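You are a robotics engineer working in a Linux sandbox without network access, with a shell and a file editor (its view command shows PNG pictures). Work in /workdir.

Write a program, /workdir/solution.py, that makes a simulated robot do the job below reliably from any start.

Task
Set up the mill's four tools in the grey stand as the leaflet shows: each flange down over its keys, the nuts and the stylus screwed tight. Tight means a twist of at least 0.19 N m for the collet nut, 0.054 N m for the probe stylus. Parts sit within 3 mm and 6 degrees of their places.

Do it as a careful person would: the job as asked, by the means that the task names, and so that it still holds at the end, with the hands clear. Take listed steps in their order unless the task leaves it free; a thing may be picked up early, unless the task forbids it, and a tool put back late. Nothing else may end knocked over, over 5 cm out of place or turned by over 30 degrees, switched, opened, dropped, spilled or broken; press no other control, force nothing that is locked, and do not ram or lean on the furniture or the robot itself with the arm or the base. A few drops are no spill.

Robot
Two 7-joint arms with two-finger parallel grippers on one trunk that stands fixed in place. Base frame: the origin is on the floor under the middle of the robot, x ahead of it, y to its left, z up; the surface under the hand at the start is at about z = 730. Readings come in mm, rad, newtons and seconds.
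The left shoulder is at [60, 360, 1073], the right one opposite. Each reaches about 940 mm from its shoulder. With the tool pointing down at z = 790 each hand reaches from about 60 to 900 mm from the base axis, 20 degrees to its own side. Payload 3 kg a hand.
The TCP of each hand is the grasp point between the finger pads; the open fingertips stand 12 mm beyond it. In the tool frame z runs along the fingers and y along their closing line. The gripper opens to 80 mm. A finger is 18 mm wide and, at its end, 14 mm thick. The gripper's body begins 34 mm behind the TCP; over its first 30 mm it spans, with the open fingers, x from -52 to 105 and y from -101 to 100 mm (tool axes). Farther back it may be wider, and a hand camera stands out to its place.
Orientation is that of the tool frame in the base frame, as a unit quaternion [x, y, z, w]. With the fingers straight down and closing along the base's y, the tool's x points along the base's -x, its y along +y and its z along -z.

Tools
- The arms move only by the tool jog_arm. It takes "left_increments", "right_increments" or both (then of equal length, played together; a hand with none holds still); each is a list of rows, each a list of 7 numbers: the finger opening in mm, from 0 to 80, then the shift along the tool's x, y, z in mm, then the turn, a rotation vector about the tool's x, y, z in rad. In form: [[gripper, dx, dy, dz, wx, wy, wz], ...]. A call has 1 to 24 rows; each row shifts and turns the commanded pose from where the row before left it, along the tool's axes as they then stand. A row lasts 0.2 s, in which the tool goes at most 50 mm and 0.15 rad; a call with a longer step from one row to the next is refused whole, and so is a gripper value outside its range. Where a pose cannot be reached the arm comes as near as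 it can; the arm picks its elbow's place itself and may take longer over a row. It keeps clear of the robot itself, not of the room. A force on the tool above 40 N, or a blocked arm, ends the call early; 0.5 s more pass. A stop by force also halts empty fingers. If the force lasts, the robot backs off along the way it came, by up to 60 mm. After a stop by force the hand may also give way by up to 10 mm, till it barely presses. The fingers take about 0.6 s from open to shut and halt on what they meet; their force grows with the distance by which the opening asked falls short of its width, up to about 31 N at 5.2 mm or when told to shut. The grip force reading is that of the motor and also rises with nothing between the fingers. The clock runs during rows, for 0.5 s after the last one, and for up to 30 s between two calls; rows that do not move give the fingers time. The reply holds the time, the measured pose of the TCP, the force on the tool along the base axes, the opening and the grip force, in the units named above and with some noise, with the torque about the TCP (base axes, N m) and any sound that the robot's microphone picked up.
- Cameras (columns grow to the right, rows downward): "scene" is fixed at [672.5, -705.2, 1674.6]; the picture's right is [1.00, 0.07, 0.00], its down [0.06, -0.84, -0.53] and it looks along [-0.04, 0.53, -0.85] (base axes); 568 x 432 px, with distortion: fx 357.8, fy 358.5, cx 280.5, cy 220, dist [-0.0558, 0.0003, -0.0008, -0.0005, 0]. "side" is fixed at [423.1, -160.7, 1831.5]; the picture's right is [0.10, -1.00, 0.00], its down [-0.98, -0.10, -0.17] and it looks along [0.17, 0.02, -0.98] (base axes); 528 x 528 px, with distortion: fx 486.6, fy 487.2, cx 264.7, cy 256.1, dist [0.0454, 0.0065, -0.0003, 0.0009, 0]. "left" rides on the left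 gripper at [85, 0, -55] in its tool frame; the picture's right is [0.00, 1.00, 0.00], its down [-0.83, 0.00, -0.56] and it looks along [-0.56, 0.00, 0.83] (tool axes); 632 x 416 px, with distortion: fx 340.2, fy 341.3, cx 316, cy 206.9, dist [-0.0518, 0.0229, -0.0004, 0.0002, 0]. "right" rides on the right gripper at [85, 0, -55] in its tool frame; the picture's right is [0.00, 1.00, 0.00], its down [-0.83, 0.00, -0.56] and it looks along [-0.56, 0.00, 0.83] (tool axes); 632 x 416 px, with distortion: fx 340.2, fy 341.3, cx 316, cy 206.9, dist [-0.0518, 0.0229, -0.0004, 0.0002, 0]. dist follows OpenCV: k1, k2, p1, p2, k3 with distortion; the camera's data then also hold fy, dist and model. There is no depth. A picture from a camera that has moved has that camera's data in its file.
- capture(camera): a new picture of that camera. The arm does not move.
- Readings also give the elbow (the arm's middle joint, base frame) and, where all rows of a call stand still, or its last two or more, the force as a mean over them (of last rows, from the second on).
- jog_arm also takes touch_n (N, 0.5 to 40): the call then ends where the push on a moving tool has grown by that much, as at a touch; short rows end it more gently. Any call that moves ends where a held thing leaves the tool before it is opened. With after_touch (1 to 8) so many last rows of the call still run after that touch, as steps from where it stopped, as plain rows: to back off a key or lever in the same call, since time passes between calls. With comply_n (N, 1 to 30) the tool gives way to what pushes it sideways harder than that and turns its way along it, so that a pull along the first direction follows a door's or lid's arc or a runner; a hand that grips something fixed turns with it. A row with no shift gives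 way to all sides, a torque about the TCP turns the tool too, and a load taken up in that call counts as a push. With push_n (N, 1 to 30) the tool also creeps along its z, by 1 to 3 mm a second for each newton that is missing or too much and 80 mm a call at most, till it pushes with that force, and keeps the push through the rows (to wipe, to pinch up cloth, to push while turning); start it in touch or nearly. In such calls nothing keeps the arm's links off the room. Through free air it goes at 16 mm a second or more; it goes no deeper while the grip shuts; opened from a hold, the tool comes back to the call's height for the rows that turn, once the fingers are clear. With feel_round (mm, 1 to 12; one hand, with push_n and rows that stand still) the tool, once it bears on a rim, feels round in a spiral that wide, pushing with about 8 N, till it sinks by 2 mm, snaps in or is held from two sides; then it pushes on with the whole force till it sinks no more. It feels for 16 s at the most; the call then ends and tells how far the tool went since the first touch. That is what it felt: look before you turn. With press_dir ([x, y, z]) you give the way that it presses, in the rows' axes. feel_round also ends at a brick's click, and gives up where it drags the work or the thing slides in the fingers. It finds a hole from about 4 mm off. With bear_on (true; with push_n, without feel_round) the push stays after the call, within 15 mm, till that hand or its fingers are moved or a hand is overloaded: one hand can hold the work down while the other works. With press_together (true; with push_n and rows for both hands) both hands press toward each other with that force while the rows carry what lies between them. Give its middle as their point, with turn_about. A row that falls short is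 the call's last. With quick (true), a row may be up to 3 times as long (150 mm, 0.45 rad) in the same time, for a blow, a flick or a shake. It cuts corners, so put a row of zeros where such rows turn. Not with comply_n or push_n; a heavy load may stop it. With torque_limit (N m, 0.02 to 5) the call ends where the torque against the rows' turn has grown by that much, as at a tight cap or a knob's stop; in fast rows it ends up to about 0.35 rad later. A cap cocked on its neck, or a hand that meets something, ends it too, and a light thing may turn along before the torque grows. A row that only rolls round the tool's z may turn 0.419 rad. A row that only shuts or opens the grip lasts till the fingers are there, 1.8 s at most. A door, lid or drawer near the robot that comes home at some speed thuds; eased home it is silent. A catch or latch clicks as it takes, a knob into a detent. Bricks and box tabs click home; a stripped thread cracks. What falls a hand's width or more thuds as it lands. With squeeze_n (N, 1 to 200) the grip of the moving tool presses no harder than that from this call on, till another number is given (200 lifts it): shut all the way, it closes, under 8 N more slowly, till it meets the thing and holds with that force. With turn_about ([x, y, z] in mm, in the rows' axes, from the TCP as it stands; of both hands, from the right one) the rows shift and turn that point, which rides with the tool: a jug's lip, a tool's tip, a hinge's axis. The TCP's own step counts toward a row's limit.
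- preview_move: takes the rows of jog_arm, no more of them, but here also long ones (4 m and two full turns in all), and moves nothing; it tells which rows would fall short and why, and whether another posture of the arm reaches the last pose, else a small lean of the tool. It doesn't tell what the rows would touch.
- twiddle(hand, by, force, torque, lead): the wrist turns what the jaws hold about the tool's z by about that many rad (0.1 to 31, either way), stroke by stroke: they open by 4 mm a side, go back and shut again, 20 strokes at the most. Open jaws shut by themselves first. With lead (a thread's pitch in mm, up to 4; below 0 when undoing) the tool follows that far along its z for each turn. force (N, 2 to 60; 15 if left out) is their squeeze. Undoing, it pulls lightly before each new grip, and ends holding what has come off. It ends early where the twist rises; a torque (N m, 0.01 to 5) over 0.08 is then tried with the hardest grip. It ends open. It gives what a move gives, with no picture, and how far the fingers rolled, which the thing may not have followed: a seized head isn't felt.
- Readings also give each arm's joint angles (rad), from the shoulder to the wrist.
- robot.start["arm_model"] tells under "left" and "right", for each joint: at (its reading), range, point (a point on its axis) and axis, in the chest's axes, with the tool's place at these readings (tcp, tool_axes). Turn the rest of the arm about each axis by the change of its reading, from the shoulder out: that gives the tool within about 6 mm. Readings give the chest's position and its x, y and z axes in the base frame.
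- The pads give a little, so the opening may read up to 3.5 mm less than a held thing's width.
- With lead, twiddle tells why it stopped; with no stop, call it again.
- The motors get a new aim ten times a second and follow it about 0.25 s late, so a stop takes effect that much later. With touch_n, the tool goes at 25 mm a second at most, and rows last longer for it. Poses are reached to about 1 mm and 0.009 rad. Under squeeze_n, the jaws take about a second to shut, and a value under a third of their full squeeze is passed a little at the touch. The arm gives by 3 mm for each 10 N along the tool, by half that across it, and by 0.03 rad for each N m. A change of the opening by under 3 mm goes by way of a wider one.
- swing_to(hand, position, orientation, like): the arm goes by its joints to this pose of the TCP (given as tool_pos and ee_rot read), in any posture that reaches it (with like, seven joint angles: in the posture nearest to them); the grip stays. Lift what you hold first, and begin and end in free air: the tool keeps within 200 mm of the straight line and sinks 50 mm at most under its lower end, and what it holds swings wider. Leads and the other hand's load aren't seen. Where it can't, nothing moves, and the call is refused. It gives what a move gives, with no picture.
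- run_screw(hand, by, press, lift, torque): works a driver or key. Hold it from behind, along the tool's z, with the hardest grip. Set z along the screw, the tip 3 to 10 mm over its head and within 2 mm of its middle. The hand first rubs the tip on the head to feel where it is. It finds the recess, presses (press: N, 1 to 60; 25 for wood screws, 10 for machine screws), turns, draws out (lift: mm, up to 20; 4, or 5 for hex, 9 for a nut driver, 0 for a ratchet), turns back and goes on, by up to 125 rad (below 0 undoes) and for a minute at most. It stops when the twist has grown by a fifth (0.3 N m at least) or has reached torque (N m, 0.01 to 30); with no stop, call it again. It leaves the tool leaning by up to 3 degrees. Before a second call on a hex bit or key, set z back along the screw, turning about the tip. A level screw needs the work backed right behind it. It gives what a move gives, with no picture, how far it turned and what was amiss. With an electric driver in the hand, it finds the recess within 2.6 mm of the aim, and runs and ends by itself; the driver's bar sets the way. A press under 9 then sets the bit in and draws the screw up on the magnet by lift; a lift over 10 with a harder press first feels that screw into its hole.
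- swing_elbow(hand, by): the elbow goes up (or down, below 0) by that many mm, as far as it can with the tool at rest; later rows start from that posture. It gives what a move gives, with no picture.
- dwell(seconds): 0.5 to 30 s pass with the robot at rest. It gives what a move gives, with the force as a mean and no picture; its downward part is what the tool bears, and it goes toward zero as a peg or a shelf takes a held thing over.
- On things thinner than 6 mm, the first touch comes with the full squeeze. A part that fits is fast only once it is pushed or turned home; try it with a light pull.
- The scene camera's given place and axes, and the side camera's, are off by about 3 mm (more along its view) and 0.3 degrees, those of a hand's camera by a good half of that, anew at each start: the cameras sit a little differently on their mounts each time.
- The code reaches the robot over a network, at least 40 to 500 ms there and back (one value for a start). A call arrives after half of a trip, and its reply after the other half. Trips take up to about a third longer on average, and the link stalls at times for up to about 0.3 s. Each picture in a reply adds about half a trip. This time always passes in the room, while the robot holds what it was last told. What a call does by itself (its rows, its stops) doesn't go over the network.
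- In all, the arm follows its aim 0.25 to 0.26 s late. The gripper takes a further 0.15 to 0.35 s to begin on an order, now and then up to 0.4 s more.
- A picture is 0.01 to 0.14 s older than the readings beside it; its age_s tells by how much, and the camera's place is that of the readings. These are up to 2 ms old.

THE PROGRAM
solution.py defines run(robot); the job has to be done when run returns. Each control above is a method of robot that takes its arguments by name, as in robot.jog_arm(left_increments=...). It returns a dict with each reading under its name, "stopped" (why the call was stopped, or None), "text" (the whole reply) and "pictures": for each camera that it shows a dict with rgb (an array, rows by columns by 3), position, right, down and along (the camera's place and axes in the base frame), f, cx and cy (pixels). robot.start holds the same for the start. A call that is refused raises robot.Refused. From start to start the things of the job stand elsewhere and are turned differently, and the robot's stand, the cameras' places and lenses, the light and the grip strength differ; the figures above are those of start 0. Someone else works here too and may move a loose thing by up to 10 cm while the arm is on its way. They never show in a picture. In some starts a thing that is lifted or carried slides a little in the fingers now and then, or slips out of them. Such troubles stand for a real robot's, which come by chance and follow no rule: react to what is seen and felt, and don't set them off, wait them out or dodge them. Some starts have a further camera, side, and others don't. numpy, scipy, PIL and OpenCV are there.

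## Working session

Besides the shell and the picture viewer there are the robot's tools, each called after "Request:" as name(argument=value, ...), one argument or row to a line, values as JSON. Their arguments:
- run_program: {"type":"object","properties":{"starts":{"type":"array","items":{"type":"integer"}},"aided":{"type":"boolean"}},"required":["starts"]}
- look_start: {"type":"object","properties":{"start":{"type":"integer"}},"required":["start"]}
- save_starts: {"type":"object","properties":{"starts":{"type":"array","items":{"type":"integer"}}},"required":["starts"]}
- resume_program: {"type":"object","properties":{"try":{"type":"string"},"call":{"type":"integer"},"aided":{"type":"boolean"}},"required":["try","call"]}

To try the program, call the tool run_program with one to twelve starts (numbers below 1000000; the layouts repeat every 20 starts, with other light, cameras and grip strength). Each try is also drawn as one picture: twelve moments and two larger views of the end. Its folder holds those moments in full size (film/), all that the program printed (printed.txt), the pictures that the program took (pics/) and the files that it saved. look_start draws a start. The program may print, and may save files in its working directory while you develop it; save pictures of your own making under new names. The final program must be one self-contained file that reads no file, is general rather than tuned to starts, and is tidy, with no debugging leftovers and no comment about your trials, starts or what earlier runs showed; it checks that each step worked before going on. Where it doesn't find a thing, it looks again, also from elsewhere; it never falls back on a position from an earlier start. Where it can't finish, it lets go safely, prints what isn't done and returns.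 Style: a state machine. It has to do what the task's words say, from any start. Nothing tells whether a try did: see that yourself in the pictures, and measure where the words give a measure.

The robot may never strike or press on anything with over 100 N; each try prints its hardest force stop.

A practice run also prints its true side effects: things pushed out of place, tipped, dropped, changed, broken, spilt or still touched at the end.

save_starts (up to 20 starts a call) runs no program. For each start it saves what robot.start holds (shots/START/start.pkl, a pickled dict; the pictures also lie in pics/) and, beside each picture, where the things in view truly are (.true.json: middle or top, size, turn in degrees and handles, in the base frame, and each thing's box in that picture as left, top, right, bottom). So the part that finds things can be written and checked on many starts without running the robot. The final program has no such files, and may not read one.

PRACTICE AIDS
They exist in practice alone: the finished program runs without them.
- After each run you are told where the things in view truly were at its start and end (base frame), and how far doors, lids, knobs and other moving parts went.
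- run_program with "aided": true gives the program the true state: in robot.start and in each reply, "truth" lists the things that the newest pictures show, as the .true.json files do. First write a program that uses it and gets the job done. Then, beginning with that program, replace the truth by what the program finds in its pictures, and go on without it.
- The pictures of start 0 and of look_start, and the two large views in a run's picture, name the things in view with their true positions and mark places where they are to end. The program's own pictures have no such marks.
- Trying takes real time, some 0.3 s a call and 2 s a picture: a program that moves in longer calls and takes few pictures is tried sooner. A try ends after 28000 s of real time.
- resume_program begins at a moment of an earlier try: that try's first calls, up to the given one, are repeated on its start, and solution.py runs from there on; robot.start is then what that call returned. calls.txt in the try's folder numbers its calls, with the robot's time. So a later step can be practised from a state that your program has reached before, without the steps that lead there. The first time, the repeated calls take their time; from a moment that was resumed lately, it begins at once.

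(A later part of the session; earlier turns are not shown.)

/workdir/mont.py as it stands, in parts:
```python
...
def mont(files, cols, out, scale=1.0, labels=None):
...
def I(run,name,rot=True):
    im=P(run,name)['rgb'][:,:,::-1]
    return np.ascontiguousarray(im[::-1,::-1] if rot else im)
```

```bash
cd /workdir; ls; cat exp/base.py; cat exp/e9.py; cat geo.py mont.py; ls runs; tail -60 runs/010*/printed.txt
```

```text
exp
geo.py
mont.py
pics
runs
shots
solution.py
start0
v
import numpy as np, cv2, pickle, math, time
from scipy.spatial.transform import Rotation as Rot
np.set_printoptions(suppress=True,linewidth=200)
DOWN=np.diag([-1.0,1.0,-1.0])
def Rz(a): return Rot.from_euler('z',a).as_matrix()
def ori(yaw=0,pitch=0):
    return Rz(math.radians(yaw))@Rot.from_euler('y',-math.radians(pitch)).as_matrix()@DOWN
class Arm:
    def __init__(s,robot,side):
        s.r=robot;s.side=side;s.last=robot.start;s.grip=80.0;s.n=0;s.v=True
        s.p,s.R=s.meas()
    def meas(s):
        return np.array(s.last[s.side+'_tool_pos'],float),Rot.from_quat(s.last[s.side+'_ee_rot']).as_matrix()
    def g(s,k): return s.last[s.side+'_'+k]
    def jog(s,rows,**k):
        s.last=s.r.jog_arm(**{s.side+'_increments':[[float(x) for x in r] for r in rows]},**k)
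        return s.last
    def rows(s,p,R,step=40,rstep=0.12,n=None):
        p0,R0=s.p,s.R
        rv=Rot.from_matrix(R0.T@R).as_rotvec()
        n=n or max(1,int(math.ceil(max(np.linalg.norm(p-p0)/step,np.linalg.norm(rv)/rstep))))
        rows=[];Rc=R0
        for i in range(n):
            d=Rc.T@((p-p0)/n)
            rows.append([s.grip,*d,*(rv/n)])
            Rc=Rc@Rot.from_rotvec(rv/n).as_matrix()
        return rows
    def show(s,tag=''):
        m,Rm=s.meas()
        print(s.side[0],tag,'at',m,'err',(m-s.p).round(1),(1000*Rot.from_matrix(Rm@s.R.T).as_rotvec()).round(0),'F',s.g('force'),'T',s.g('ft_torque'),'op',s.g('opening'),s.g('finger_force'),'t',s.last['clock'],s.extra())
    def extra(s):
        return [l[:130] for l in s.last['text'].split('\n') if not l.startswith(('clock','left_','right_','chest','left joints','right joints','stops so far'))] or ''
    def go(s,p,R=None,step=40,rstep=0.12,n=None,still=0,tag='go',**k):
        p=np.array(p,float);R=s.R if R is None else R
        rows=s.rows(p,R,step,rstep,n)+[[s.grip,0,0,0,0,0,0]]*still
        for i in range(0,len(rows),24):
            s.jog(rows[i:i+24],**k)
            if s.last['stopped']: break
        s.p,s.R=p,R
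        if s.v: s.show(tag)
        if s.last['stopped'] or 'push_n' in k or 'comply_n' in k: s.p,s.R=s.meas()
        return s.last
    def fix(s,p,R=None,n=3,tol=0.15):
        p=np.array(p,float);R=s.R if R is None else R
        for i in range(n):
            s.p,s.R=s.meas()
            if np.abs(s.p-p).max()<tol and np.linalg.norm(Rot.from_matrix(s.R@R.T).as_rotvec())<0.0025: break
            s.go(p,R,still=1,tag='fix')
        s.p,s.R=p,R
    def hand(s,g,still=1,**k):
        s.grip=g; s.jog([[g,0,0,0,0,0,0]]*(1+still),**k); s.show('grip %g'%g)
    def dwell(s,t=0.5):
        s.last=s.r.dwell(seconds=t); s.show('dwell')
    def snap(s,name,cam=None):
        cam=cam or s.side
        r=s.r.capture(camera=cam)
        d=dict(r['pictures'][cam]); d['tool_pos']=r.get(s.side+'_tool_pos'); d['ee_rot']=r.get(s.side+'_ee_rot'); d['truth']=r.get('truth'); d['opening']=r.get(s.side+'_opening')
        pickle.dump(d,open(name+'.pkl','wb'))
        return d
    def truth(s,*names):
        t=s.r.capture(camera=s.side).get('truth') or []
        for x in t:
            if any(n in x['name'] for n in names): print('   TRUE',x['name'],x['centre'],x['yaw'],x['tilt'],x['foot_top_z'],{k:v for k,v in x.items() if k not in('name','centre','yaw','tilt','foot_top_z','size','box')} or '')
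        return t
    def twiddle(s,**k):
        s.last=s.r.twiddle(hand=s.side,**k); s.show('twiddle %s'%k); s.p,s.R=s.meas(); s.grip=s.g('opening')
        print('    yaw',round(math.degrees(math.atan2(-s.R[1,0],-s.R[0,0])),1),{k:v for k,v in s.last.items() if not k.startswith(('left','right','chest','text','truth','pict','clock','stopped'))})
def roll(A,a,step=0.4,**k):
    n=int(math.ceil(abs(a)/step))
    A.jog([[A.grip,0,0,0,0,0,a/n]]*n,**k)
    if A.last['stopped']: A.p,A.R=A.meas()
    else: A.R=A.R@Rz(a)
    A.show('roll %.2f'%a); R=A.meas()[1]; print('    yaw',round(math.degrees(math.atan2(-R[1,0],-R[0,0])),1))
def run(robot):
    A=Arm(robot,'right')
    A.grip=54
    A.go([670,-148.5,901],ori(60))
    for i in range(8):
        A.go([670,-148.5,901],ori(60),rstep=0.14)
        A.hand(0,still=0)
        roll(A,2.2,step=0.3,torque_limit=0.3)
        st=A.last['stopped']
        if st: break
        A.hand(52,still=0)
        roll(A,-2.2)
    A.dwell();A.dwell();A.truth('nut','chuck')
    roll(A,0.2,step=0.03,torque_limit=0.5)
    A.dwell();A.truth('nut','chuck')
    A.hand(54)
    A.go([670,-148,1000],ori(0))
    x,y=667,-578
    A.grip=28
    A.go([x,y,1000]);A.go([x,y,820],still=1); A.fix([x,y,820],ori(0),n=1)
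    A.go([x,y,769],step=20,still=1,touch_n=8)
    A.hand(0,still=0)
    A.go([x,y,990],step=30);A.go([670,-312.5,990],ori(120));A.go([670,-312.5,930],still=1);A.fix([670,-312.5,928],n=2,tol=0.4)
    A.go([670,-312.5,912],step=1.5,touch_n=3)
    A.truth('stylus','touch')
    for i in range(8):
        p=A.p.copy()
        roll(A,4.0,step=0.3,torque_limit=0.1)
        st=A.last['stopped']
        A.truth('stylus','touch')
        if st: break
        A.hand(24,still=0)
        roll(A,-4.0)
        A.go(p-[0,0,0.5],ori(120))
        A.hand(0,still=0)
    A.dwell();A.dwell()
    roll(A,0.2,step=0.03,torque_limit=0.2)
    A.dwell();A.truth('stylus','touch')
import numpy as np, cv2
from mont import *
def Rc(c): return np.array([c['right'],c['down'],c['along']],float)
def K(c): return np.array([[c['f'],0,c['cx']],[0,c.get('fy',c['f']),c['cy']],[0,0,1]])
def proj(c,X):
    X=np.asarray(X,float);q=(X-np.array(c['position']))@Rc(c).T
    x=q[...,0]/q[...,2];y=q[...,1]/q[...,2];r=x*x+y*y
    k1,k2,p1,p2,k3=c['dist'];d=1+k1*r+k2*r*r+k3*r**3
    xd=x*d+2*p1*x*y+p2*(r+2*x*x);yd=y*d+p1*(r+2*y*y)+2*p2*x*y
    return np.stack([c['f']*xd+c['cx'],c['fy']*yd+c['cy']],-1)
def ray(c,uv):
    n=cv2.undistortPoints(np.array(uv,float).reshape(-1,1,2),K(c),np.array(c['dist'],float)).reshape(-1,2)
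    return np.c_[n,np.ones(len(n))]@Rc(c)
def onz(c,uv,z):
    d=ray(c,uv);p=np.array(c['position']);return p+d*((z-p[2])/d[:,2])[:,None]
def ortho(c,z,x0,x1,y0,y1,s=4,grid=10):
    # rows: x descending; cols: y descending
    xs=np.arange(x1,x0,-1/s);ys=np.arange(y1,y0,-1/s)
    X,Y=np.meshgrid(xs,ys,indexing='ij')
    uv=proj(c,np.stack([X,Y,np.full_like(X,z)],-1)).astype(np.float32)
    im=cv2.remap(np.ascontiguousarray(c['rgb'][:,:,::-1]),uv[...,0],uv[...,1],cv2.INTER_CUBIC)
    if grid:
        for x in np.arange(np.ceil(x0/grid)*grid,x1,grid):
            r=int(round((x1-x)*s));im[r:r+1,::4]=(255,255,0);cv2.putText(im,'%d'%x,(0,r),0,0.35,(0,255,255),1)
        for y in np.arange(np.ceil(y0/grid)*grid,y1,grid):
            r=int(round((y1-y)*s));im[::4,r:r+1]=(255,255,0);cv2.putText(im,'%d'%y,(r,10),0,0.35,(0,255,255),1)
    return im
def section(c,centre,w,z0,z1,s=6,grid=5,gain=1.0):
    # vertical plane through centre facing the camera
    d=np.array(centre[:2])-np.array(c['position'][:2]);d/=np.linalg.norm(d);e=np.array([d[1],-d[0]])
    us=np.arange(-w,w,1/s);zs=np.arange(z1,z0,-1/s)
    Z,U=np.meshgrid(zs,us,indexing='ij')
    uv=proj(c,np.stack([centre[0]+U*e[0],centre[1]+U*e[1],Z],-1)).astype(np.float32)
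    im=cv2.remap(np.ascontiguousarray(c['rgb'][:,:,::-1]),uv[...,0],uv[...,1],cv2.INTER_CUBIC)
    im=(255*np.clip(im/255*gain,0,1)**0.8).astype(np.uint8)
    for z in np.arange(np.ceil(z0/grid)*grid,z1,grid):
        r=int(round((z1-z)*s));im[r:r+1,::5]=(255,255,0);cv2.putText(im,'%d'%z,(0,r),0,0.35,(0,255,255),1)
    for u in np.arange(np.ceil(-w/grid)*grid,w,grid):
        r=int(round((u+w)*s));im[::5,r:r+1]=(255,255,0);cv2.putText(im,'%d'%u,(r,10),0,0.35,(0,255,255),1)
    return im
import sys, cv2, numpy as np
def mont(files, cols, out, scale=1.0, labels=None):
    ims=[cv2.imread(f) if isinstance(f,str) else f for f in files]
    ims=[cv2.resize(i,None,fx=scale,fy=scale,interpolation=cv2.INTER_CUBIC if scale>1 else cv2.INTER_AREA) for i in ims]
    h=max(i.shape[0] for i in ims); w=max(i.shape[1] for i in ims)
    rows=(len(ims)+cols-1)//cols
    M=np.zeros((rows*h,cols*w,3),np.uint8)
    for k,i in enumerate(ims):
        r,c=divmod(k,cols); M[r*h:r*h+i.shape[0],c*w:c*w+i.shape[1]]=i
        if labels: cv2.putText(M,str(labels[k]),(c*w+4,r*h+16),cv2.FONT_HERSHEY_SIMPLEX,0.5,(0,255,255),1)
    cv2.imwrite(out,M)
import pickle
def P(run,name): return pickle.load(open(f'runs/{run}/{name}.pkl','rb'))
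def I(run,name,rot=True):
    im=P(run,name)['rgb'][:,:,::-1]
    return np.ascontiguousarray(im[::-1,::-1] if rot else im)
002_start6
003_start0
004_start0
005_start0
006_start0
007_start0
008_start0
009_start11
009_start6
010_start0
r fix at [ 669.4 -312.7  928.2] err [-0.6 -0.2  0.2] [-4.  0.  4.] F [-0.6, 0.7, 0.0] T [0.03, -0.01, 0.0] op 13.0 31.2 t 460.1 
r go at [ 669.8 -312.6  920.3] err [-0.2 -0.1  8.3] [-4.  0.  4.] F [-0.1, 0.9, 0.2] T [0.0, 0.02, 0.02] op 13.0 31.2 t 462.2 ["stopped in row 8 (right hand): the force on the tool changed by as much as was asked; the commanded pose now lies on the row's lin"]
   TRUE touch probe [670.0, -313.0, 818.0] -90.0 0 [735.0, 901.0] 
   TRUE probe stylus [670.0, -313.0, 923.0] 31.0 0 [899.0, 948.0] 
r roll 4.00 at [ 669.7 -312.2  920.6] err [-0.1  0.4  0.3] [ 1. -3. -5.] F [1.6, -1.9, 2.8] T [-0.02, -0.01, 0.0] op 13.0 31.2 t 465.6 
    yaw -109.2
   TRUE touch probe [670.0, -313.0, 818.0] -90.0 0 [735.0, 901.0] 
   TRUE probe stylus [670.0, -312.0, 924.0] 161.0 0 [899.0, 948.0] 
r grip 24 at [ 669.1 -311.8  920.4] err [-0.7  0.8  0.1] [ 1. -3. -1.] F [-0.1, 0.2, 0.1] T [-0.04, -0.01, 0.02] op 23.9 0.1 t 467.2 
r roll -4.00 at [ 669.  -312.   920.6] err [-0.8  0.6  0.3] [3. 1. 4.] F [0.8, 0.6, 0.5] T [-0.01, 0.04, 0.01] op 23.9 0.1 t 469.8 
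    yaw 120.5
r go at [ 668.9 -311.6  919.4] err [-0.9  1.  -0.4] [ 5.  1. -4.] F [0.1, 0.5, 0.0] T [-0.03, -0.03, -0.01] op 23.9 0.0 t 470.6 
r grip 0 at [ 669.2 -311.7  919.6] err [-0.6  0.9 -0.2] [ 4.  2. -4.] F [1.9, 1.2, -0.3] T [0.01, -0.01, 0.04] op 12.8 31.1 t 471.7 
r roll 4.00 at [ 669.2 -314.   919.5] err [-0.6 -1.4 -0.3] [ 2.  1. -9.] F [-0.2, -2.5, 0.3] T [-0.03, -0.13, 0.02] op 12.6 31.2 t 475.1 
    yaw -109.7
   TRUE touch probe [670.0, -312.0, 818.0] -90.0 0 [735.0, 901.0] 
   TRUE probe stylus [670.0, -312.0, 921.0] -67.0 0 [896.0, 945.0] 
r grip 24 at [ 669.  -312.1  920.2] err [-0.8  0.5  0.4] [ 2.  1. -9.] F [-1.2, 0.1, -0.3] T [0.0, 0.02, 0.0] op 23.6 0.2 t 476.4 
r roll -4.00 at [ 669.1 -312.3  919.7] err [-0.7  0.3 -0.1] [7. 0. 3.] F [-0.3, -0.6, 0.0] T [0.01, -0.02, -0.01] op 23.6 0.0 t 478.9 
    yaw 120.2
r go at [ 669.1 -312.   920.1] err [-0.7  0.6  0.8] [ 7.  0. -4.] F [-1.2, 0.3, 0.4] T [0.06, 0.0, 0.0] op 23.6 0.1 t 479.7 
r grip 0 at [ 669.4 -311.8  919. ] err [-0.4  0.8 -0.3] [ 7.  0. -4.] F [2.1, 1.0, -0.3] T [-0.01, 0.04, 0.0] op 12.8 31.2 t 480.7 
r roll 4.00 at [ 669.5 -312.6  918.8] err [-0.3  0.  -0.5] [ 4.  1. -2.] F [2.4, -1.1, -0.4] T [0.0, 0.04, -0.03] op 12.8 31.2 t 484.1 
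    yaw -109.3
   TRUE touch probe [670.0, -312.0, 818.0] -90.0 0 [735.0, 901.0] 
   TRUE probe stylus [670.0, -312.0, 920.0] 63.0 0 [895.0, 945.0] 
r grip 24 at [ 669.1 -312.2  919.9] err [-0.7  0.4  0.6] [ 4.  1. -2.] F [-0.4, 0.4, -0.6] T [0.0, 0.01, -0.03] op 23.9 0.1 t 485.3 
r roll -4.00 at [ 668.6 -311.8  919.2] err [-1.2  0.8 -0.1] [ 2.  3. -0.] F [0.3, -0.2, 0.3] T [0.01, 0.0, -0.05] op 23.9 0.1 t 487.9 
    yaw 120.0
r go at [ 668.6 -312.1  919. ] err [-1.2  0.5  0.2] [ 2.  3. -3.] F [0.0, 0.1, 0.2] T [-0.02, -0.04, -0.01] op 23.9 0.0 t 488.7 
r grip 0 at [ 669.3 -311.7  918.9] err [-0.5  0.9  0.1] [ 0.  4. -3.] F [1.7, 0.3, 0.4] T [-0.01, 0.05, 0.0] op 13.0 30.7 t 489.9 
r roll 4.00 at [ 669.5 -312.9  918.6] err [-0.3 -0.3 -0.2] [ 5. -4. -8.] F [2.4, -2.5, -0.8] T [-0.04, -0.04, -0.04] op 13.0 30.7 t 493.2 
    yaw -109.6
   TRUE touch probe [670.0, -312.0, 818.0] -90.0 0 [735.0, 901.0] 
   TRUE probe stylus [670.0, -312.0, 919.0] -166.0 0 [895.0, 944.0] 
r grip 24 at [ 668.5 -312.1  918.6] err [-1.3  0.5 -0.2] [ 6. -1. -2.] F [-0.4, -0.4, 0.0] T [0.02, 0.01, 0.04] op 23.9 0.0 t 494.5 
r roll -4.00 at [ 668.8 -312.   918.6] err [-1.   0.6 -0.2] [ 1. -3.  4.] F [-0.3, 0.1, -0.6] T [0.04, -0.03, 0.0] op 23.9 0.0 t 497.1 
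    yaw 120.3
r go at [ 669.1 -312.   918.2] err [-0.7  0.6 -0.1] [ 3. -2. -4.] F [0.0, -0.1, 0.1] T [0.01, 0.0, 0.0] op 23.9 0.0 t 497.9 
r grip 0 at [ 669.5 -311.8  918.1] err [-0.3  0.8 -0.2] [ 2. -4. -4.] F [2.0, 0.8, -0.3] T [-0.01, 0.02, 0.01] op 13.0 31.5 t 499.1 
r roll 4.00 at [ 669.2 -312.9  917.9] err [-0.6 -0.3 -0.4] [ 4. -2. -8.] F [4.0, -1.8, -0.9] T [-0.1, -0.03, -0.01] op 13.0 31.4 t 502.4 
    yaw -109.6
   TRUE touch probe [670.0, -312.0, 818.0] -90.0 0 [735.0, 901.0] 
   TRUE probe stylus [669.0, -312.0, 919.0] -35.0 0 [895.0, 944.0] 
r grip 24 at [ 668.4 -311.9  917.7] err [-1.4  0.7 -0.6] [ 3. -0. -3.] F [0.5, -0.1, -0.5] T [0.04, -0.02, -0.02] op 23.8 0.0 t 504.0 
r roll -4.00 at [ 669.  -312.7  918.1] err [-0.8 -0.1 -0.2] [7. 0. 7.] F [0.1, 0.5, -0.6] T [0.01, 0.0, 0.01] op 23.8 0.1 t 506.6 
    yaw 120.4
r go at [ 669.  -312.5  918.2] err [-0.8  0.1  0.4] [10.  1. -4.] F [0.1, -0.1, 0.0] T [0.01, 0.02, 0.0] op 23.8 0.0 t 507.4 
r grip 0 at [ 669.7 -312.2  918.2] err [-0.1  0.4  0.4] [ 7.  0. -4.] F [2.9, 1.6, -0.1] T [-0.02, 0.06, -0.01] op 12.6 31.2 t 508.7 
r roll 4.00 at [ 669.3 -311.5  917.7] err [0. 0. 0.] [0. 0. 0.] F [0.7, 2.4, 0.6] T [0.02, 0.02, 0.1] op 12.7 31.2 t 511.6 ['stopped in row 12 (right hand): the torque grew by the amount asked; the commanded pose is now the measured one']
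    yaw -50.1
   TRUE touch probe [670.0, -313.0, 818.0] -90.0 0 [735.0, 901.0] 
   TRUE probe stylus [670.0, -313.0, 919.0] 173.0 0 [894.0, 943.0] 
r dwell at [ 669.4 -311.5  917.7] err [0.1 0.  0. ] [-0.  0. -2.] F [-1.4, 3.5, 0.9] T [0.01, 0.05, 0.02] op 12.7 30.8 t 512.8 
r dwell at [ 669.4 -311.5  917.7] err [0.1 0.  0. ] [-0.  0. -2.] F [-0.2, 2.1, 0.8] T [-0.03, 0.05, -0.03] op 12.7 31.3 t 513.9 
r roll 0.20 at [ 669.6 -311.7  917.7] err [ 0.3 -0.2  0. ] [-3. -1.  0.] F [0.6, 1.5, -1.0] T [0.01, -0.04, 0.09] op 12.7 30.9 t 516.2 
    yaw -61.5
r dwell at [ 669.7 -311.7  917.7] err [ 0.4 -0.2  0. ] [-3. -1.  0.] F [-0.2, 0.2, -0.5] T [0.01, -0.02, 0.09] op 12.7 30.4 t 517.3 
   TRUE touch probe [670.0, -313.0, 818.0] -91.0 0 [735.0, 901.0] 
   TRUE probe stylus [670.0, -313.0, 919.0] 162.0 0 [894.0, 943.0] 
```

```bash
cd /workdir; ls runs/010_start0 runs/010_start0/* | head -50; ls v | head -100; python3 -c "
import json;d=json.load(open('shots/0/pics/000_scene.true.json')) if False else None
"; ls shots/0 shots/0/pics
```

```text
runs/010_start0/calls.txt
runs/010_start0/film.png
runs/010_start0/printed.txt
runs/010_start0/solution.py

runs/010_start0:
calls.txt
film
film.png
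pics
printed.txt
solution.py

runs/010_start0/film:
00_387s.png
01_408s.png
02_408s.png
03_430s.png
04_430s.png
05_453s.png
06_453s.png
07_479s.png
08_479s.png
09_507s.png
10_507s.png
11_517s.png

runs/010_start0/pics:
281_right.json
281_right.png
315_right.json
315_right.png
318_right.json
318_right.png
333_right.json
333_right.png
335_right.json
335_right.png
341_right.json
341_right.png
348_right.json
348_right.png
354_right.json
354_right.png
360_right.json
360_right.png
367_right.json
367_right.png
372_right.json
372_right.png
a.png
b.png
scenes0.png
scenes1.png
sides.png
shots/0:
pics
start.pkl

shots/0/pics:
000_left.json
000_left.png
000_left.true.json
000_right.json
000_right.png
000_right.true.json
000_scene.json
000_scene.png
000_scene.true.json
000_side.json
000_side.png
000_side.true.json
```

View /workdir/start0/pics/000_side.png

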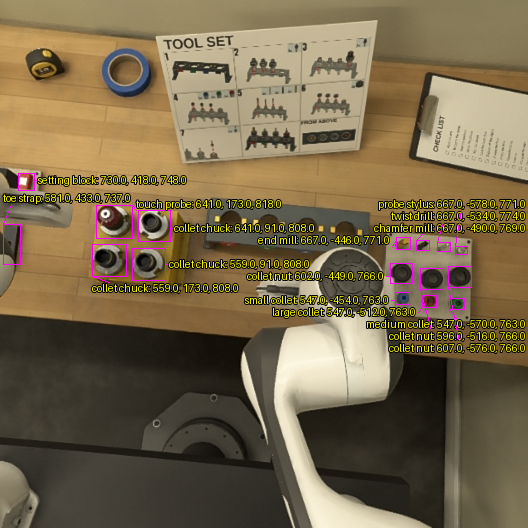

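```bash
cd /workdir; python3 - <<'E'
import json,glob,collections
for s in range(20):
    seen={}
    for f in glob.glob(f'shots/{s}/pics/*.true.json'):
        d=json.load(open(f))
        L=d if isinstance(d,list) else d.get('things',d)
        for x in L:
            seen[(x['name'],tuple(x['centre']))]=x
    if s==0:
        for k,x in seen.items(): print(x)
    print(s,[(k[0][:7],int(k[1][0]),int(k[1][1]),int(seen[k]['yaw'])) for k in sorted(seen) if any(w in k[0] for w in('chuck','nut','small','drill','touch'))])
E
python3 - <<'E'
import sys; sys.path.insert(0,'/workdir')
import os; os.chdir('/workdir')
from mont import *
mont([I('002_start6','leaf%d'%i) for i in range(4)],2,'v/a.png',1.3)
E
```

```text
{'name': 'collet chuck', 'centre': [559.0, 173.0, 808.0], 'size': [61.0, 62.0, 147.0], 'yaw': -65.0, 'tilt': 0, 'foot_top_z': [735.0, 882.0], 'box': [200, 27, 278, 109]}
{'name': 'large collet', 'centre': [547.0, -512.0, 763.0], 'size': [25.0, 25.0, 35.0], 'yaw': -90.0, 'tilt': 0, 'foot_top_z': [746.0, 781.0]}
{'name': 'end mill', 'centre': [667.0, -446.0, 771.0], 'size': [16.0, 16.0, 74.0], 'yaw': -90.0, 'tilt': 0, 'foot_top_z': [734.0, 808.0]}
{'name': 'collet chuck', 'centre': [559.0, 91.0, 808.0], 'size': [61.0, 62.0, 147.0], 'yaw': -125.0, 'tilt': 0, 'foot_top_z': [735.0, 882.0], 'box': [102, 27, 189, 110]}
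{'name': 'medium collet', 'centre': [547.0, -570.0, 763.0], 'size': [25.0, 25.0, 35.0], 'yaw': -90.0, 'tilt': 0, 'foot_top_z': [746.0, 781.0]}
{'name': 'chamfer mill', 'centre': [667.0, -490.0, 769.0], 'size': [12.0, 12.0, 70.0], 'yaw': -90.0, 'tilt': 0, 'foot_top_z': [734.0, 804.0]}
{'name': 'collet chuck', 'centre': [641.0, 91.0, 808.0], 'size': [61.0, 62.0, 147.0], 'yaw': -30.0, 'tilt': 0, 'foot_top_z': [735.0, 882.0], 'box': [132, 120, 204, 192]}
{'name': 'small collet', 'centre': [547.0, -454.0, 763.0], 'size': [25.0, 25.0, 35.0], 'yaw': -90.0, 'tilt': 0, 'foot_top_z': [746.0, 781.0]}
{'name': 'twist drill', 'centre': [667.0, -534.0, 774.0], 'size': [8.0, 8.0, 80.0], 'yaw': -90.0, 'tilt': 0, 'foot_top_z': [734.0, 814.0]}
{'name': 'touch probe', 'centre': [641.0, 173.0, 818.0], 'size': [61.0, 62.0, 166.0], 'yaw': -75.0, 'tilt': 0, 'foot_top_z': [735.0, 901.0], 'box': [216, 120, 283, 201]}
{'name': 'collet nut', 'centre': [602.0, -449.0, 766.0], 'size': [42.0, 42.0, 25.0], 'yaw': -93.0, 'tilt': 0, 'foot_top_z': [754.0, 779.0]}
{'name': 'collet nut', 'centre': [596.0, -516.0, 766.0], 'size': [42.0, 42.0, 25.0], 'yaw': -90.0, 'tilt': 0, 'foot_top_z': [754.0, 779.0]}
{'name': 'collet nut', 'centre': [607.0, -576.0, 766.0], 'size': [42.0, 42.0, 25.0], 'yaw': -90.0, 'tilt': 0, 'foot_top_z': [754.0, 779.0]}
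{'name': 'probe stylus', 'centre': [667.0, -578.0, 771.0], 'size': [14.0, 14.0, 49.0], 'yaw': -90.0, 'tilt': 0, 'foot_top_z': [747.0, 796.0]}
{'name': 'toe strap', 'centre': [581.0, 433.0, 737.0], 'size': [100.0, 30.0, 14.0], 'yaw': 3.0, 'tilt': 0, 'foot_top_z': [730.0, 744.0], 'box': [460, 20, 508, 116]}
{'name': 'setting block', 'centre': [730.0, 418.0, 748.0], 'size': [42.0, 22.0, 32.0], 'yaw': 0.0, 'tilt': 0, 'foot_top_z': [732.0, 764.0], 'box': [435, 171, 461, 204]}
0 [('collet ', 559, 91, -125), ('collet ', 559, 173, -65), ('collet ', 641, 91, -30), ('collet ', 596, -516, -90), ('collet ', 602, -449, -93), ('collet ', 607, -576, -90), ('small c', 547, -454, -90), ('touch p', 641, 173, -75), ('twist d', 667, -534, -90)]
1 [('collet ', 559, 91, -125), ('collet ', 559, 173, -65), ('collet ', 641, 91, -30), ('collet ', 596, -454, -90), ('collet ', 607, -512, -90), ('collet ', 622, -581, -86), ('small c', 547, -454, -90), ('touch p', 641, 173, -75), ('twist d', 667, -534, -90)]
2 [('collet ', 559, 91, -125), ('collet ', 559, 173, -65), ('collet ', 641, 91, -30), ('collet ', 616, -582, -94), ('collet ', 617, -449, -92), ('collet ', 619, -512, -84), ('small c', 547, -454, -90), ('touch p', 641, 173, -75), ('twist d', 667, -534, -90)]
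3 [('collet ', 559, 91, -125), ('collet ', 559, 173, -65), ('collet ', 641, 91, -30), ('collet ', 605, -443, -92), ('collet ', 610, -569, -92), ('collet ', 616, -509, -88), ('small c', 547, -454, -90), ('touch p', 641, 173, -75), ('twist d', 667, -534, -90)]
4 [('collet ', 559, 91, -125), ('collet ', 559, 173, -65), ('collet ', 641, 91, -30), ('collet ', 599, -571, -91), ('collet ', 607, -512, -90), ('collet ', 607, -448, -90), ('small c', 547, -454, -90), ('touch p', 641, 173, -75), ('twist d', 667, -534, -90)]
5 [('collet ', 559, 91, -125), ('collet ', 559, 173, -65), ('collet ', 641, 91, -30), ('collet ', 607, -576, -90), ('collet ', 611, -448, -90), ('collet ', 613, -515, -87), ('small c', 547, -454, -90), ('touch p', 641, 173, -75), ('twist d', 667, -534, -90)]
6 [('collet ', 559, 91, -125), ('collet ', 559, 173, -65), ('collet ', 641, 91, -30), ('collet ', 605, -442, -85), ('collet ', 608, -510, -86), ('collet ', 614, -581, -91), ('small c', 547, -454, -90), ('touch p', 641, 173, -75), ('twist d', 667, -534, -90)]
7 [('collet ', 559, 91, -125), ('collet ', 559, 173, -65), ('collet ', 641, 91, -30), ('collet ', 600, -583, -92), ('collet ', 601, -508, -96), ('collet ', 601, -446, -89), ('small c', 547, -454, -90), ('touch p', 641, 173, -75), ('twist d', 667, -534, -90)]
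8 [('collet ', 559, 91, -125), ('collet ', 559, 173, -65), ('collet ', 641, 91, -30), ('collet ', 602, -513, -89), ('collet ', 610, -445, -90), ('collet ', 614, -575, -80), ('small c', 547, -454, -90), ('touch p', 641, 173, -75), ('twist d', 667, -534, -90)]
9 [('collet ', 559, 91, -125), ('collet ', 559, 173, -65), ('collet ', 641, 91, -30), ('collet ', 607, -579, -92), ('collet ', 613, -444, -88), ('collet ', 619, -511, -93), ('small c', 547, -454, -90), ('touch p', 641, 173, -75), ('twist d', 667, -534, -90)]
10 [('collet ', 559, 91, -125), ('collet ', 559, 173, -65), ('collet ', 641, 91, -30), ('collet ', 601, -452, -89), ('collet ', 603, -586, -89), ('collet ', 612, -516, -85), ('small c', 547, -454, -90), ('touch p', 641, 173, -75), ('twist d', 667, -534, -90)]
11 [('collet ', 559, 91, -125), ('collet ', 559, 173, -65), ('collet ', 641, 91, -30), ('collet ', 596, -579, -93), ('collet ', 606, -453, -87), ('collet ', 607, -512, -90), ('small c', 547, -454, -90), ('touch p', 641, 173, -75), ('twist d', 667, -534, -90)]
12 [('collet ', 559, 91, -125), ('collet ', 559, 173, -65), ('collet ', 641, 91, -30), ('collet ', 602, -573, -87), ('collet ', 602, -511, -92), ('collet ', 610, -449, -87), ('small c', 547, -454, -90), ('touch p', 641, 173, -75), ('twist d', 667, -534, -90)]
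13 [('collet ', 559, 91, -125), ('collet ', 559, 173, -65), ('collet ', 641, 91, -30), ('collet ', 600, -506, -87), ('collet ', 605, -570, -87), ('collet ', 607, -448, -90), ('small c', 547, -454, -90), ('touch p', 641, 173, -75), ('twist d', 667, -534, -90)]
14 [('collet ', 559, 91, -125), ('collet ', 559, 173, -65), ('collet ', 641, 91, -30), ('collet ', 598, -583, -88), ('collet ', 613, -509, -87), ('collet ', 613, -446, -78), ('small c', 547, -454, -90), ('touch p', 641, 173, -75), ('twist d', 667, -534, -90)]
15 [('collet ', 559, 91, -125), ('collet ', 559, 173, -65), ('collet ', 641, 91, -30), ('collet ', 601, -576, -96), ('collet ', 611, -439, -86), ('collet ', 621, -515, -95), ('small c', 547, -454, -90), ('touch p', 641, 173, -75), ('twist d', 667, -534, -90)]
16 [('collet ', 559, 91, -125), ('collet ', 559, 173, -65), ('collet ', 641, 91, -30), ('collet ', 602, -584, -88), ('collet ', 607, -512, -90), ('collet ', 607, -448, -90), ('small c', 547, -454, -90), ('touch p', 641, 173, -75), ('twist d', 667, -534, -90)]
17 [('collet ', 559, 91, -125), ('collet ', 559, 173, -65), ('collet ', 641, 91, -30), ('collet ', 605, -453, -88), ('collet ', 612, -512, -90), ('collet ', 614, -580, -102), ('small c', 547, -454, -90), ('touch p', 641, 173, -75), ('twist d', 667, -534, -90)]
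18 [('collet ', 559, 91, -125), ('collet ', 559, 173, -65), ('collet ', 641, 91, -30), ('collet ', 597, -440, -92), ('collet ', 610, -573, -82), ('collet ', 618, -499, -86), ('small c', 547, -454, -90), ('touch p', 641, 173, -75), ('twist d', 667, -534, -90)]
19 [('collet ', 559, 91, -125), ('collet ', 559, 173, -65), ('collet ', 641, 91, -30), ('collet ', 598, -583, -93), ('collet ', 611, -450, -94), ('collet ', 622, -517, -85), ('small c', 547, -454, -90), ('touch p', 641, 173, -75), ('twist d', 667, -534, -90)]
```

View /workdir/v/a.png

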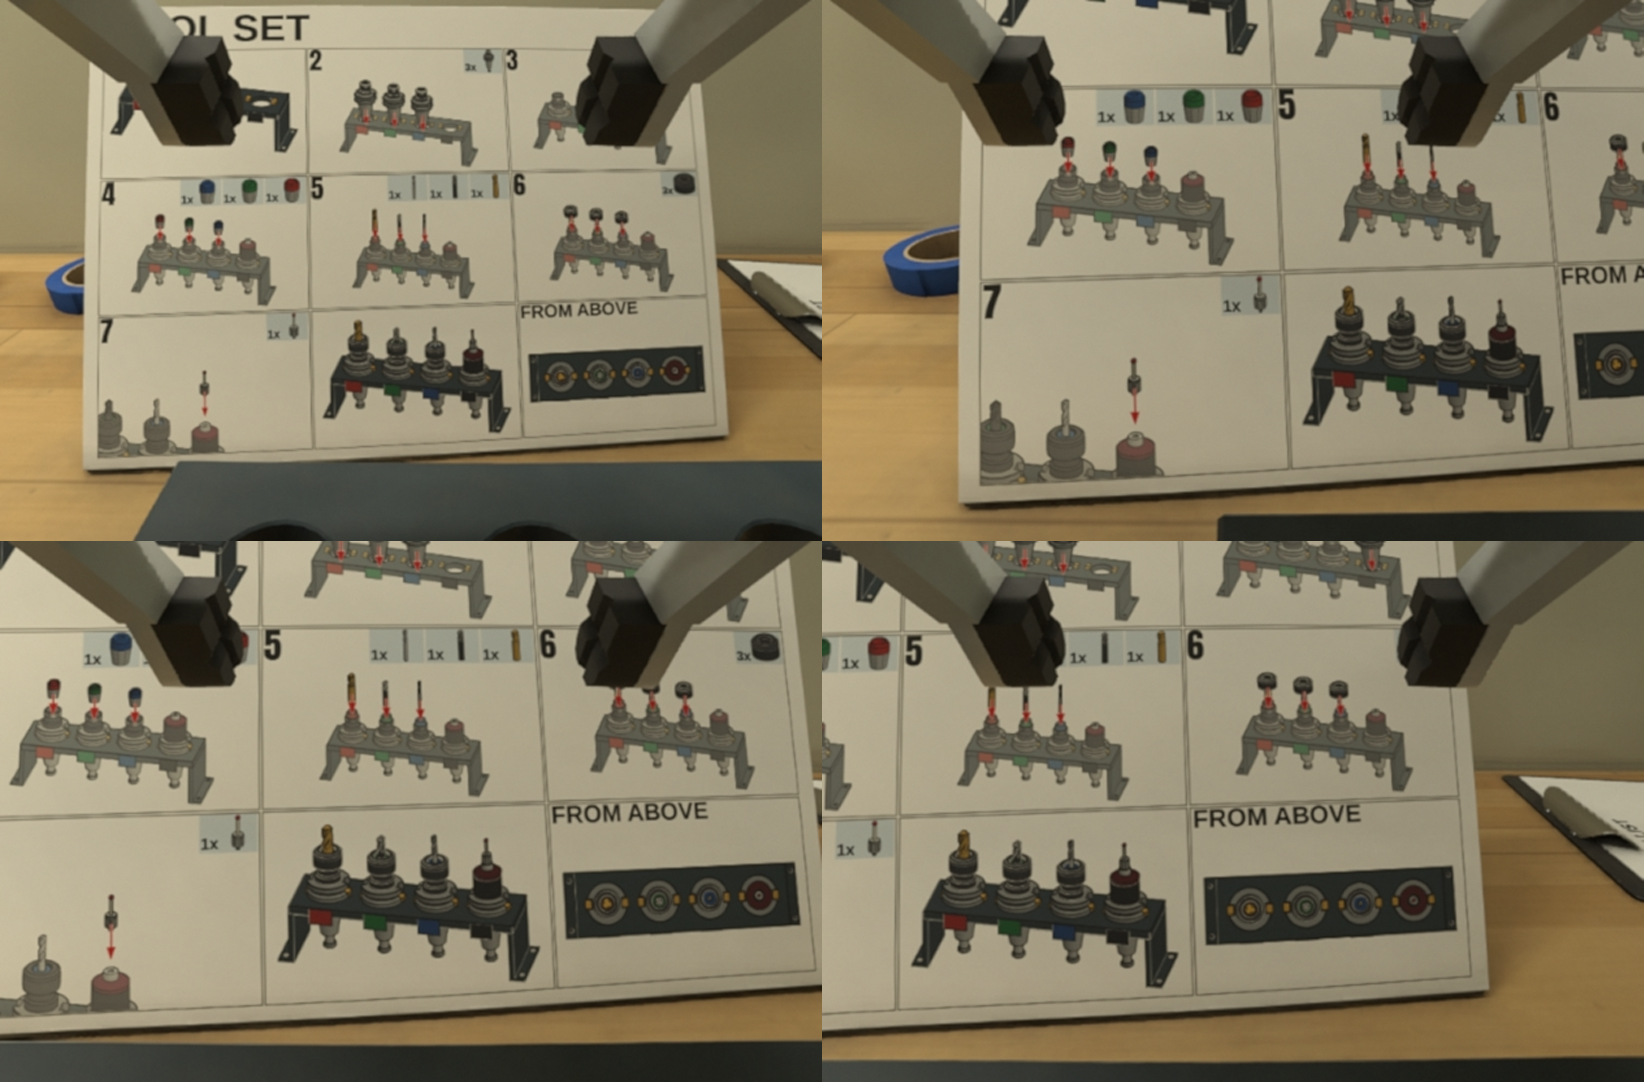

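```bash
cd /workdir; cat exp/e3.py; grep -v "^r go\|^r fix" runs/004_start0/printed.txt | cut -c1-220 | head -70
```

```text
def run(robot):
    A=Arm(robot,'right');L=Arm(robot,'left')
    L.go([450,480,1100],ori())
    jobs=[((559,91),-125,-66,876),((559,173),-65,-148,876),((641,91),-30,-230,876),((641,173),-75,-312,876)]
    for k,((x,y),yaw,py,z) in enumerate(jobs):
        turn=-90-yaw
        y0=-turn/2
        A.grip=62
        A.go([x,y,960],ori(y0))
        A.go([x,y,z],step=20,still=1,touch_n=8)
        A.hand(0,still=3)
        A.snap(f'g{k}')
        A.go([x,y,z+10],step=5,still=3)
        A.go([x,y,z+100],step=25,still=3)
        A.snap(f'h{k}')
        A.truth('chuck','touch')
        A.go([x,y,z+160],step=30)
        A.go([672,py,z+160],ori(y0+turn),step=40,still=3)
        A.snap(f'i{k}')
        A.go([672,py,z+20],step=25,still=3)
        A.snap(f'j{k}')
        A.go([672,py,z-5],step=3,touch_n=6)
        A.dwell()
        A.hand(62,still=3)
        A.go([672,py,960],step=30)
        A.snap(f'k{k}')
        A.truth('chuck','touch')
l go at [ 448.9  480.7 1099.7] err [-1.1  0.7 -0.3] [-4. -2.  0.] F [-0.4, -0.6, -0.5] T [0.02, 0.01, 0.05] op 80.1 0.0 t 2.0  
r grip 0 at [558.6  90.9 876. ] err [-0.4 -0.1  0. ] [-2.  2.  2.] F [-0.4, 0.4, 0.0] T [0.12, -0.01, 0.06] op 30.7 31.1 t 10.2  
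   TRUE collet chuck [559.0, 173.0, 808.0] -65.0 0 [735.0, 882.0] 
   TRUE collet chuck [560.0, 90.0, 908.0] -123.0 1 [834.0, 982.0] 
   TRUE collet chuck [641.0, 91.0, 808.0] -30.0 0 [735.0, 882.0] 
   TRUE touch probe [641.0, 173.0, 818.0] -75.0 0 [735.0, 901.0] 
r dwell at [671.5 -66.5 883.5] err [ 0.1 -0.1  0. ] [ 2.  0. -0.] F [-0.6, 0.1, -9.0] T [-0.04, 0.06, -0.01] op 30.5 29.9 t 23.1  
r grip 62 at [671.4 -66.4 883.5] err [0. 0. 0.] [ 2.  0. -0.] F [-0.7, -0.1, -1.0] T [-0.01, 0.01, 0.01] op 62.6 0.1 t 24.9  
   TRUE collet chuck [559.0, 173.0, 808.0] -65.0 0 [735.0, 882.0] 
   TRUE collet chuck [671.0, -69.0, 812.0] -88.0 7 [735.0, 890.0] 
   TRUE collet chuck [641.0, 91.0, 808.0] -30.0 0 [735.0, 882.0] 
   TRUE touch probe [641.0, 173.0, 818.0] -75.0 0 [735.0, 901.0] 
r grip 0 at [558.5 173.  876.1] err [-0.5  0.   0.1] [-2.  4. -2.] F [-0.3, 0.9, 0.5] T [-0.01, 0.03, -0.04] op 30.8 30.4 t 34.1  
   TRUE collet chuck [560.0, 173.0, 907.0] -63.0 1 [833.0, 981.0] 
   TRUE collet chuck [671.0, -69.0, 812.0] -88.0 7 [735.0, 890.0] 
   TRUE collet chuck [641.0, 91.0, 808.0] -30.0 0 [735.0, 882.0] 
   TRUE touch probe [641.0, 173.0, 818.0] -75.0 0 [735.0, 901.0] 
r dwell at [ 671.7 -148.4  883.6] err [ 0.1  0.3 -0.1] [ 0.  2. -2.] F [-2.7, -0.3, -8.5] T [-0.04, 0.19, -0.07] op 30.4 30.9 t 47.5  
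r grip 62 at [ 672.5 -148.3  883.5] err [ 0.9  0.4 -0.2] [ 1. -8. -2.] F [0.5, 0.5, 0.1] T [0.0, 0.02, -0.04] op 62.6 0.1 t 49.3  
   TRUE collet chuck [670.0, -148.0, 808.0] -90.0 0 [735.0, 882.0] 
   TRUE collet chuck [671.0, -69.0, 812.0] -88.0 7 [735.0, 890.0] 
   TRUE collet chuck [641.0, 91.0, 808.0] -30.0 0 [735.0, 882.0] 
   TRUE touch probe [641.0, 173.0, 818.0] -75.0 0 [735.0, 901.0] 
r grip 0 at [642.7  92.6 875.9] err [ 1.7  1.6 -0.1] [ 1. -2. -6.] F [0.1, -1.1, 1.4] T [-0.34, -0.1, 0.02] op 31.4 31.0 t 58.5  
   TRUE collet chuck [670.0, -148.0, 808.0] -90.0 0 [735.0, 882.0] 
   TRUE collet chuck [671.0, -69.0, 812.0] -88.0 7 [735.0, 890.0] 
   TRUE collet chuck [641.0, 91.0, 908.0] -30.0 1 [834.0, 982.0] 
   TRUE touch probe [641.0, 173.0, 818.0] -75.0 0 [735.0, 901.0] 
r dwell at [ 672.5 -230.1  884.3] err [0.  0.1 0. ] [-1. -2.  2.] F [0.1, -1.9, -8.4] T [-0.14, 0.01, 0.04] op 31.4 31.1 t 71.9  
r grip 62 at [ 672.7 -229.3  884.2] err [ 0.2  0.9 -0.1] [ 8. -2.  2.] F [-0.5, 1.3, 0.0] T [-0.02, 0.01, 0.0] op 62.4 0.0 t 73.6  
   TRUE collet chuck [670.0, -148.0, 808.0] -90.0 0 [735.0, 882.0] 
   TRUE collet chuck [671.0, -69.0, 812.0] -88.0 7 [735.0, 890.0] 
   TRUE collet chuck [670.0, -230.0, 808.0] -90.0 0 [735.0, 882.0] 
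   TRUE touch probe [641.0, 173.0, 818.0] -75.0 0 [735.0, 901.0] 
r grip 0 at [638.5 173.3 878.5] err [-2.5  0.3  2.5] [ 6. -4. -1.] F [0.4, -2.9, 0.4] T [0.08, -0.13, -0.05] op 43.4 31.3 t 83.8  
   TRUE collet chuck [670.0, -148.0, 808.0] -90.0 0 [735.0, 882.0] 
   TRUE collet chuck [671.0, -69.0, 812.0] -88.0 7 [735.0, 890.0] 
   TRUE collet chuck [670.0, -230.0, 808.0] -90.0 0 [735.0, 882.0] 
   TRUE touch probe [642.0, 173.0, 917.0] -75.0 0 [834.0, 1000.0] 
r dwell at [ 671.4 -311.4  885.6] err [-0.4  0.   0.1] [-0. -4. -4.] F [0.1, -3.6, -8.9] T [-0.16, 0.0, 0.01] op 43.1 29.7 t 98.1  
r grip 62 at [ 672.4 -310.8  886.1] err [0.6 0.6 0.6] [-0. -4. -4.] F [0.6, 1.8, 0.0] T [0.0, 0.02, 0.03] op 62.2 0.1 t 99.9  
   TRUE collet chuck [670.0, -148.0, 808.0] -90.0 0 [735.0, 882.0] 
   TRUE collet chuck [671.0, -69.0, 812.0] -88.0 7 [735.0, 890.0] 
   TRUE collet chuck [670.0, -230.0, 808.0] -90.0 0 [735.0, 882.0] 
   TRUE touch probe [670.0, -312.0, 818.0] -90.0 0 [735.0, 901.0] 
```

```bash
cd /workdir; python3 - <<'E'
from mont import *
mont([I('004_start0',n) for n in ['g0','i0','j0','k0']]+[I('002_start6',n) for n in ['r0','r2','r4','l0']],4,'v/a.png',0.78)
E
```

```text
(no output)
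```

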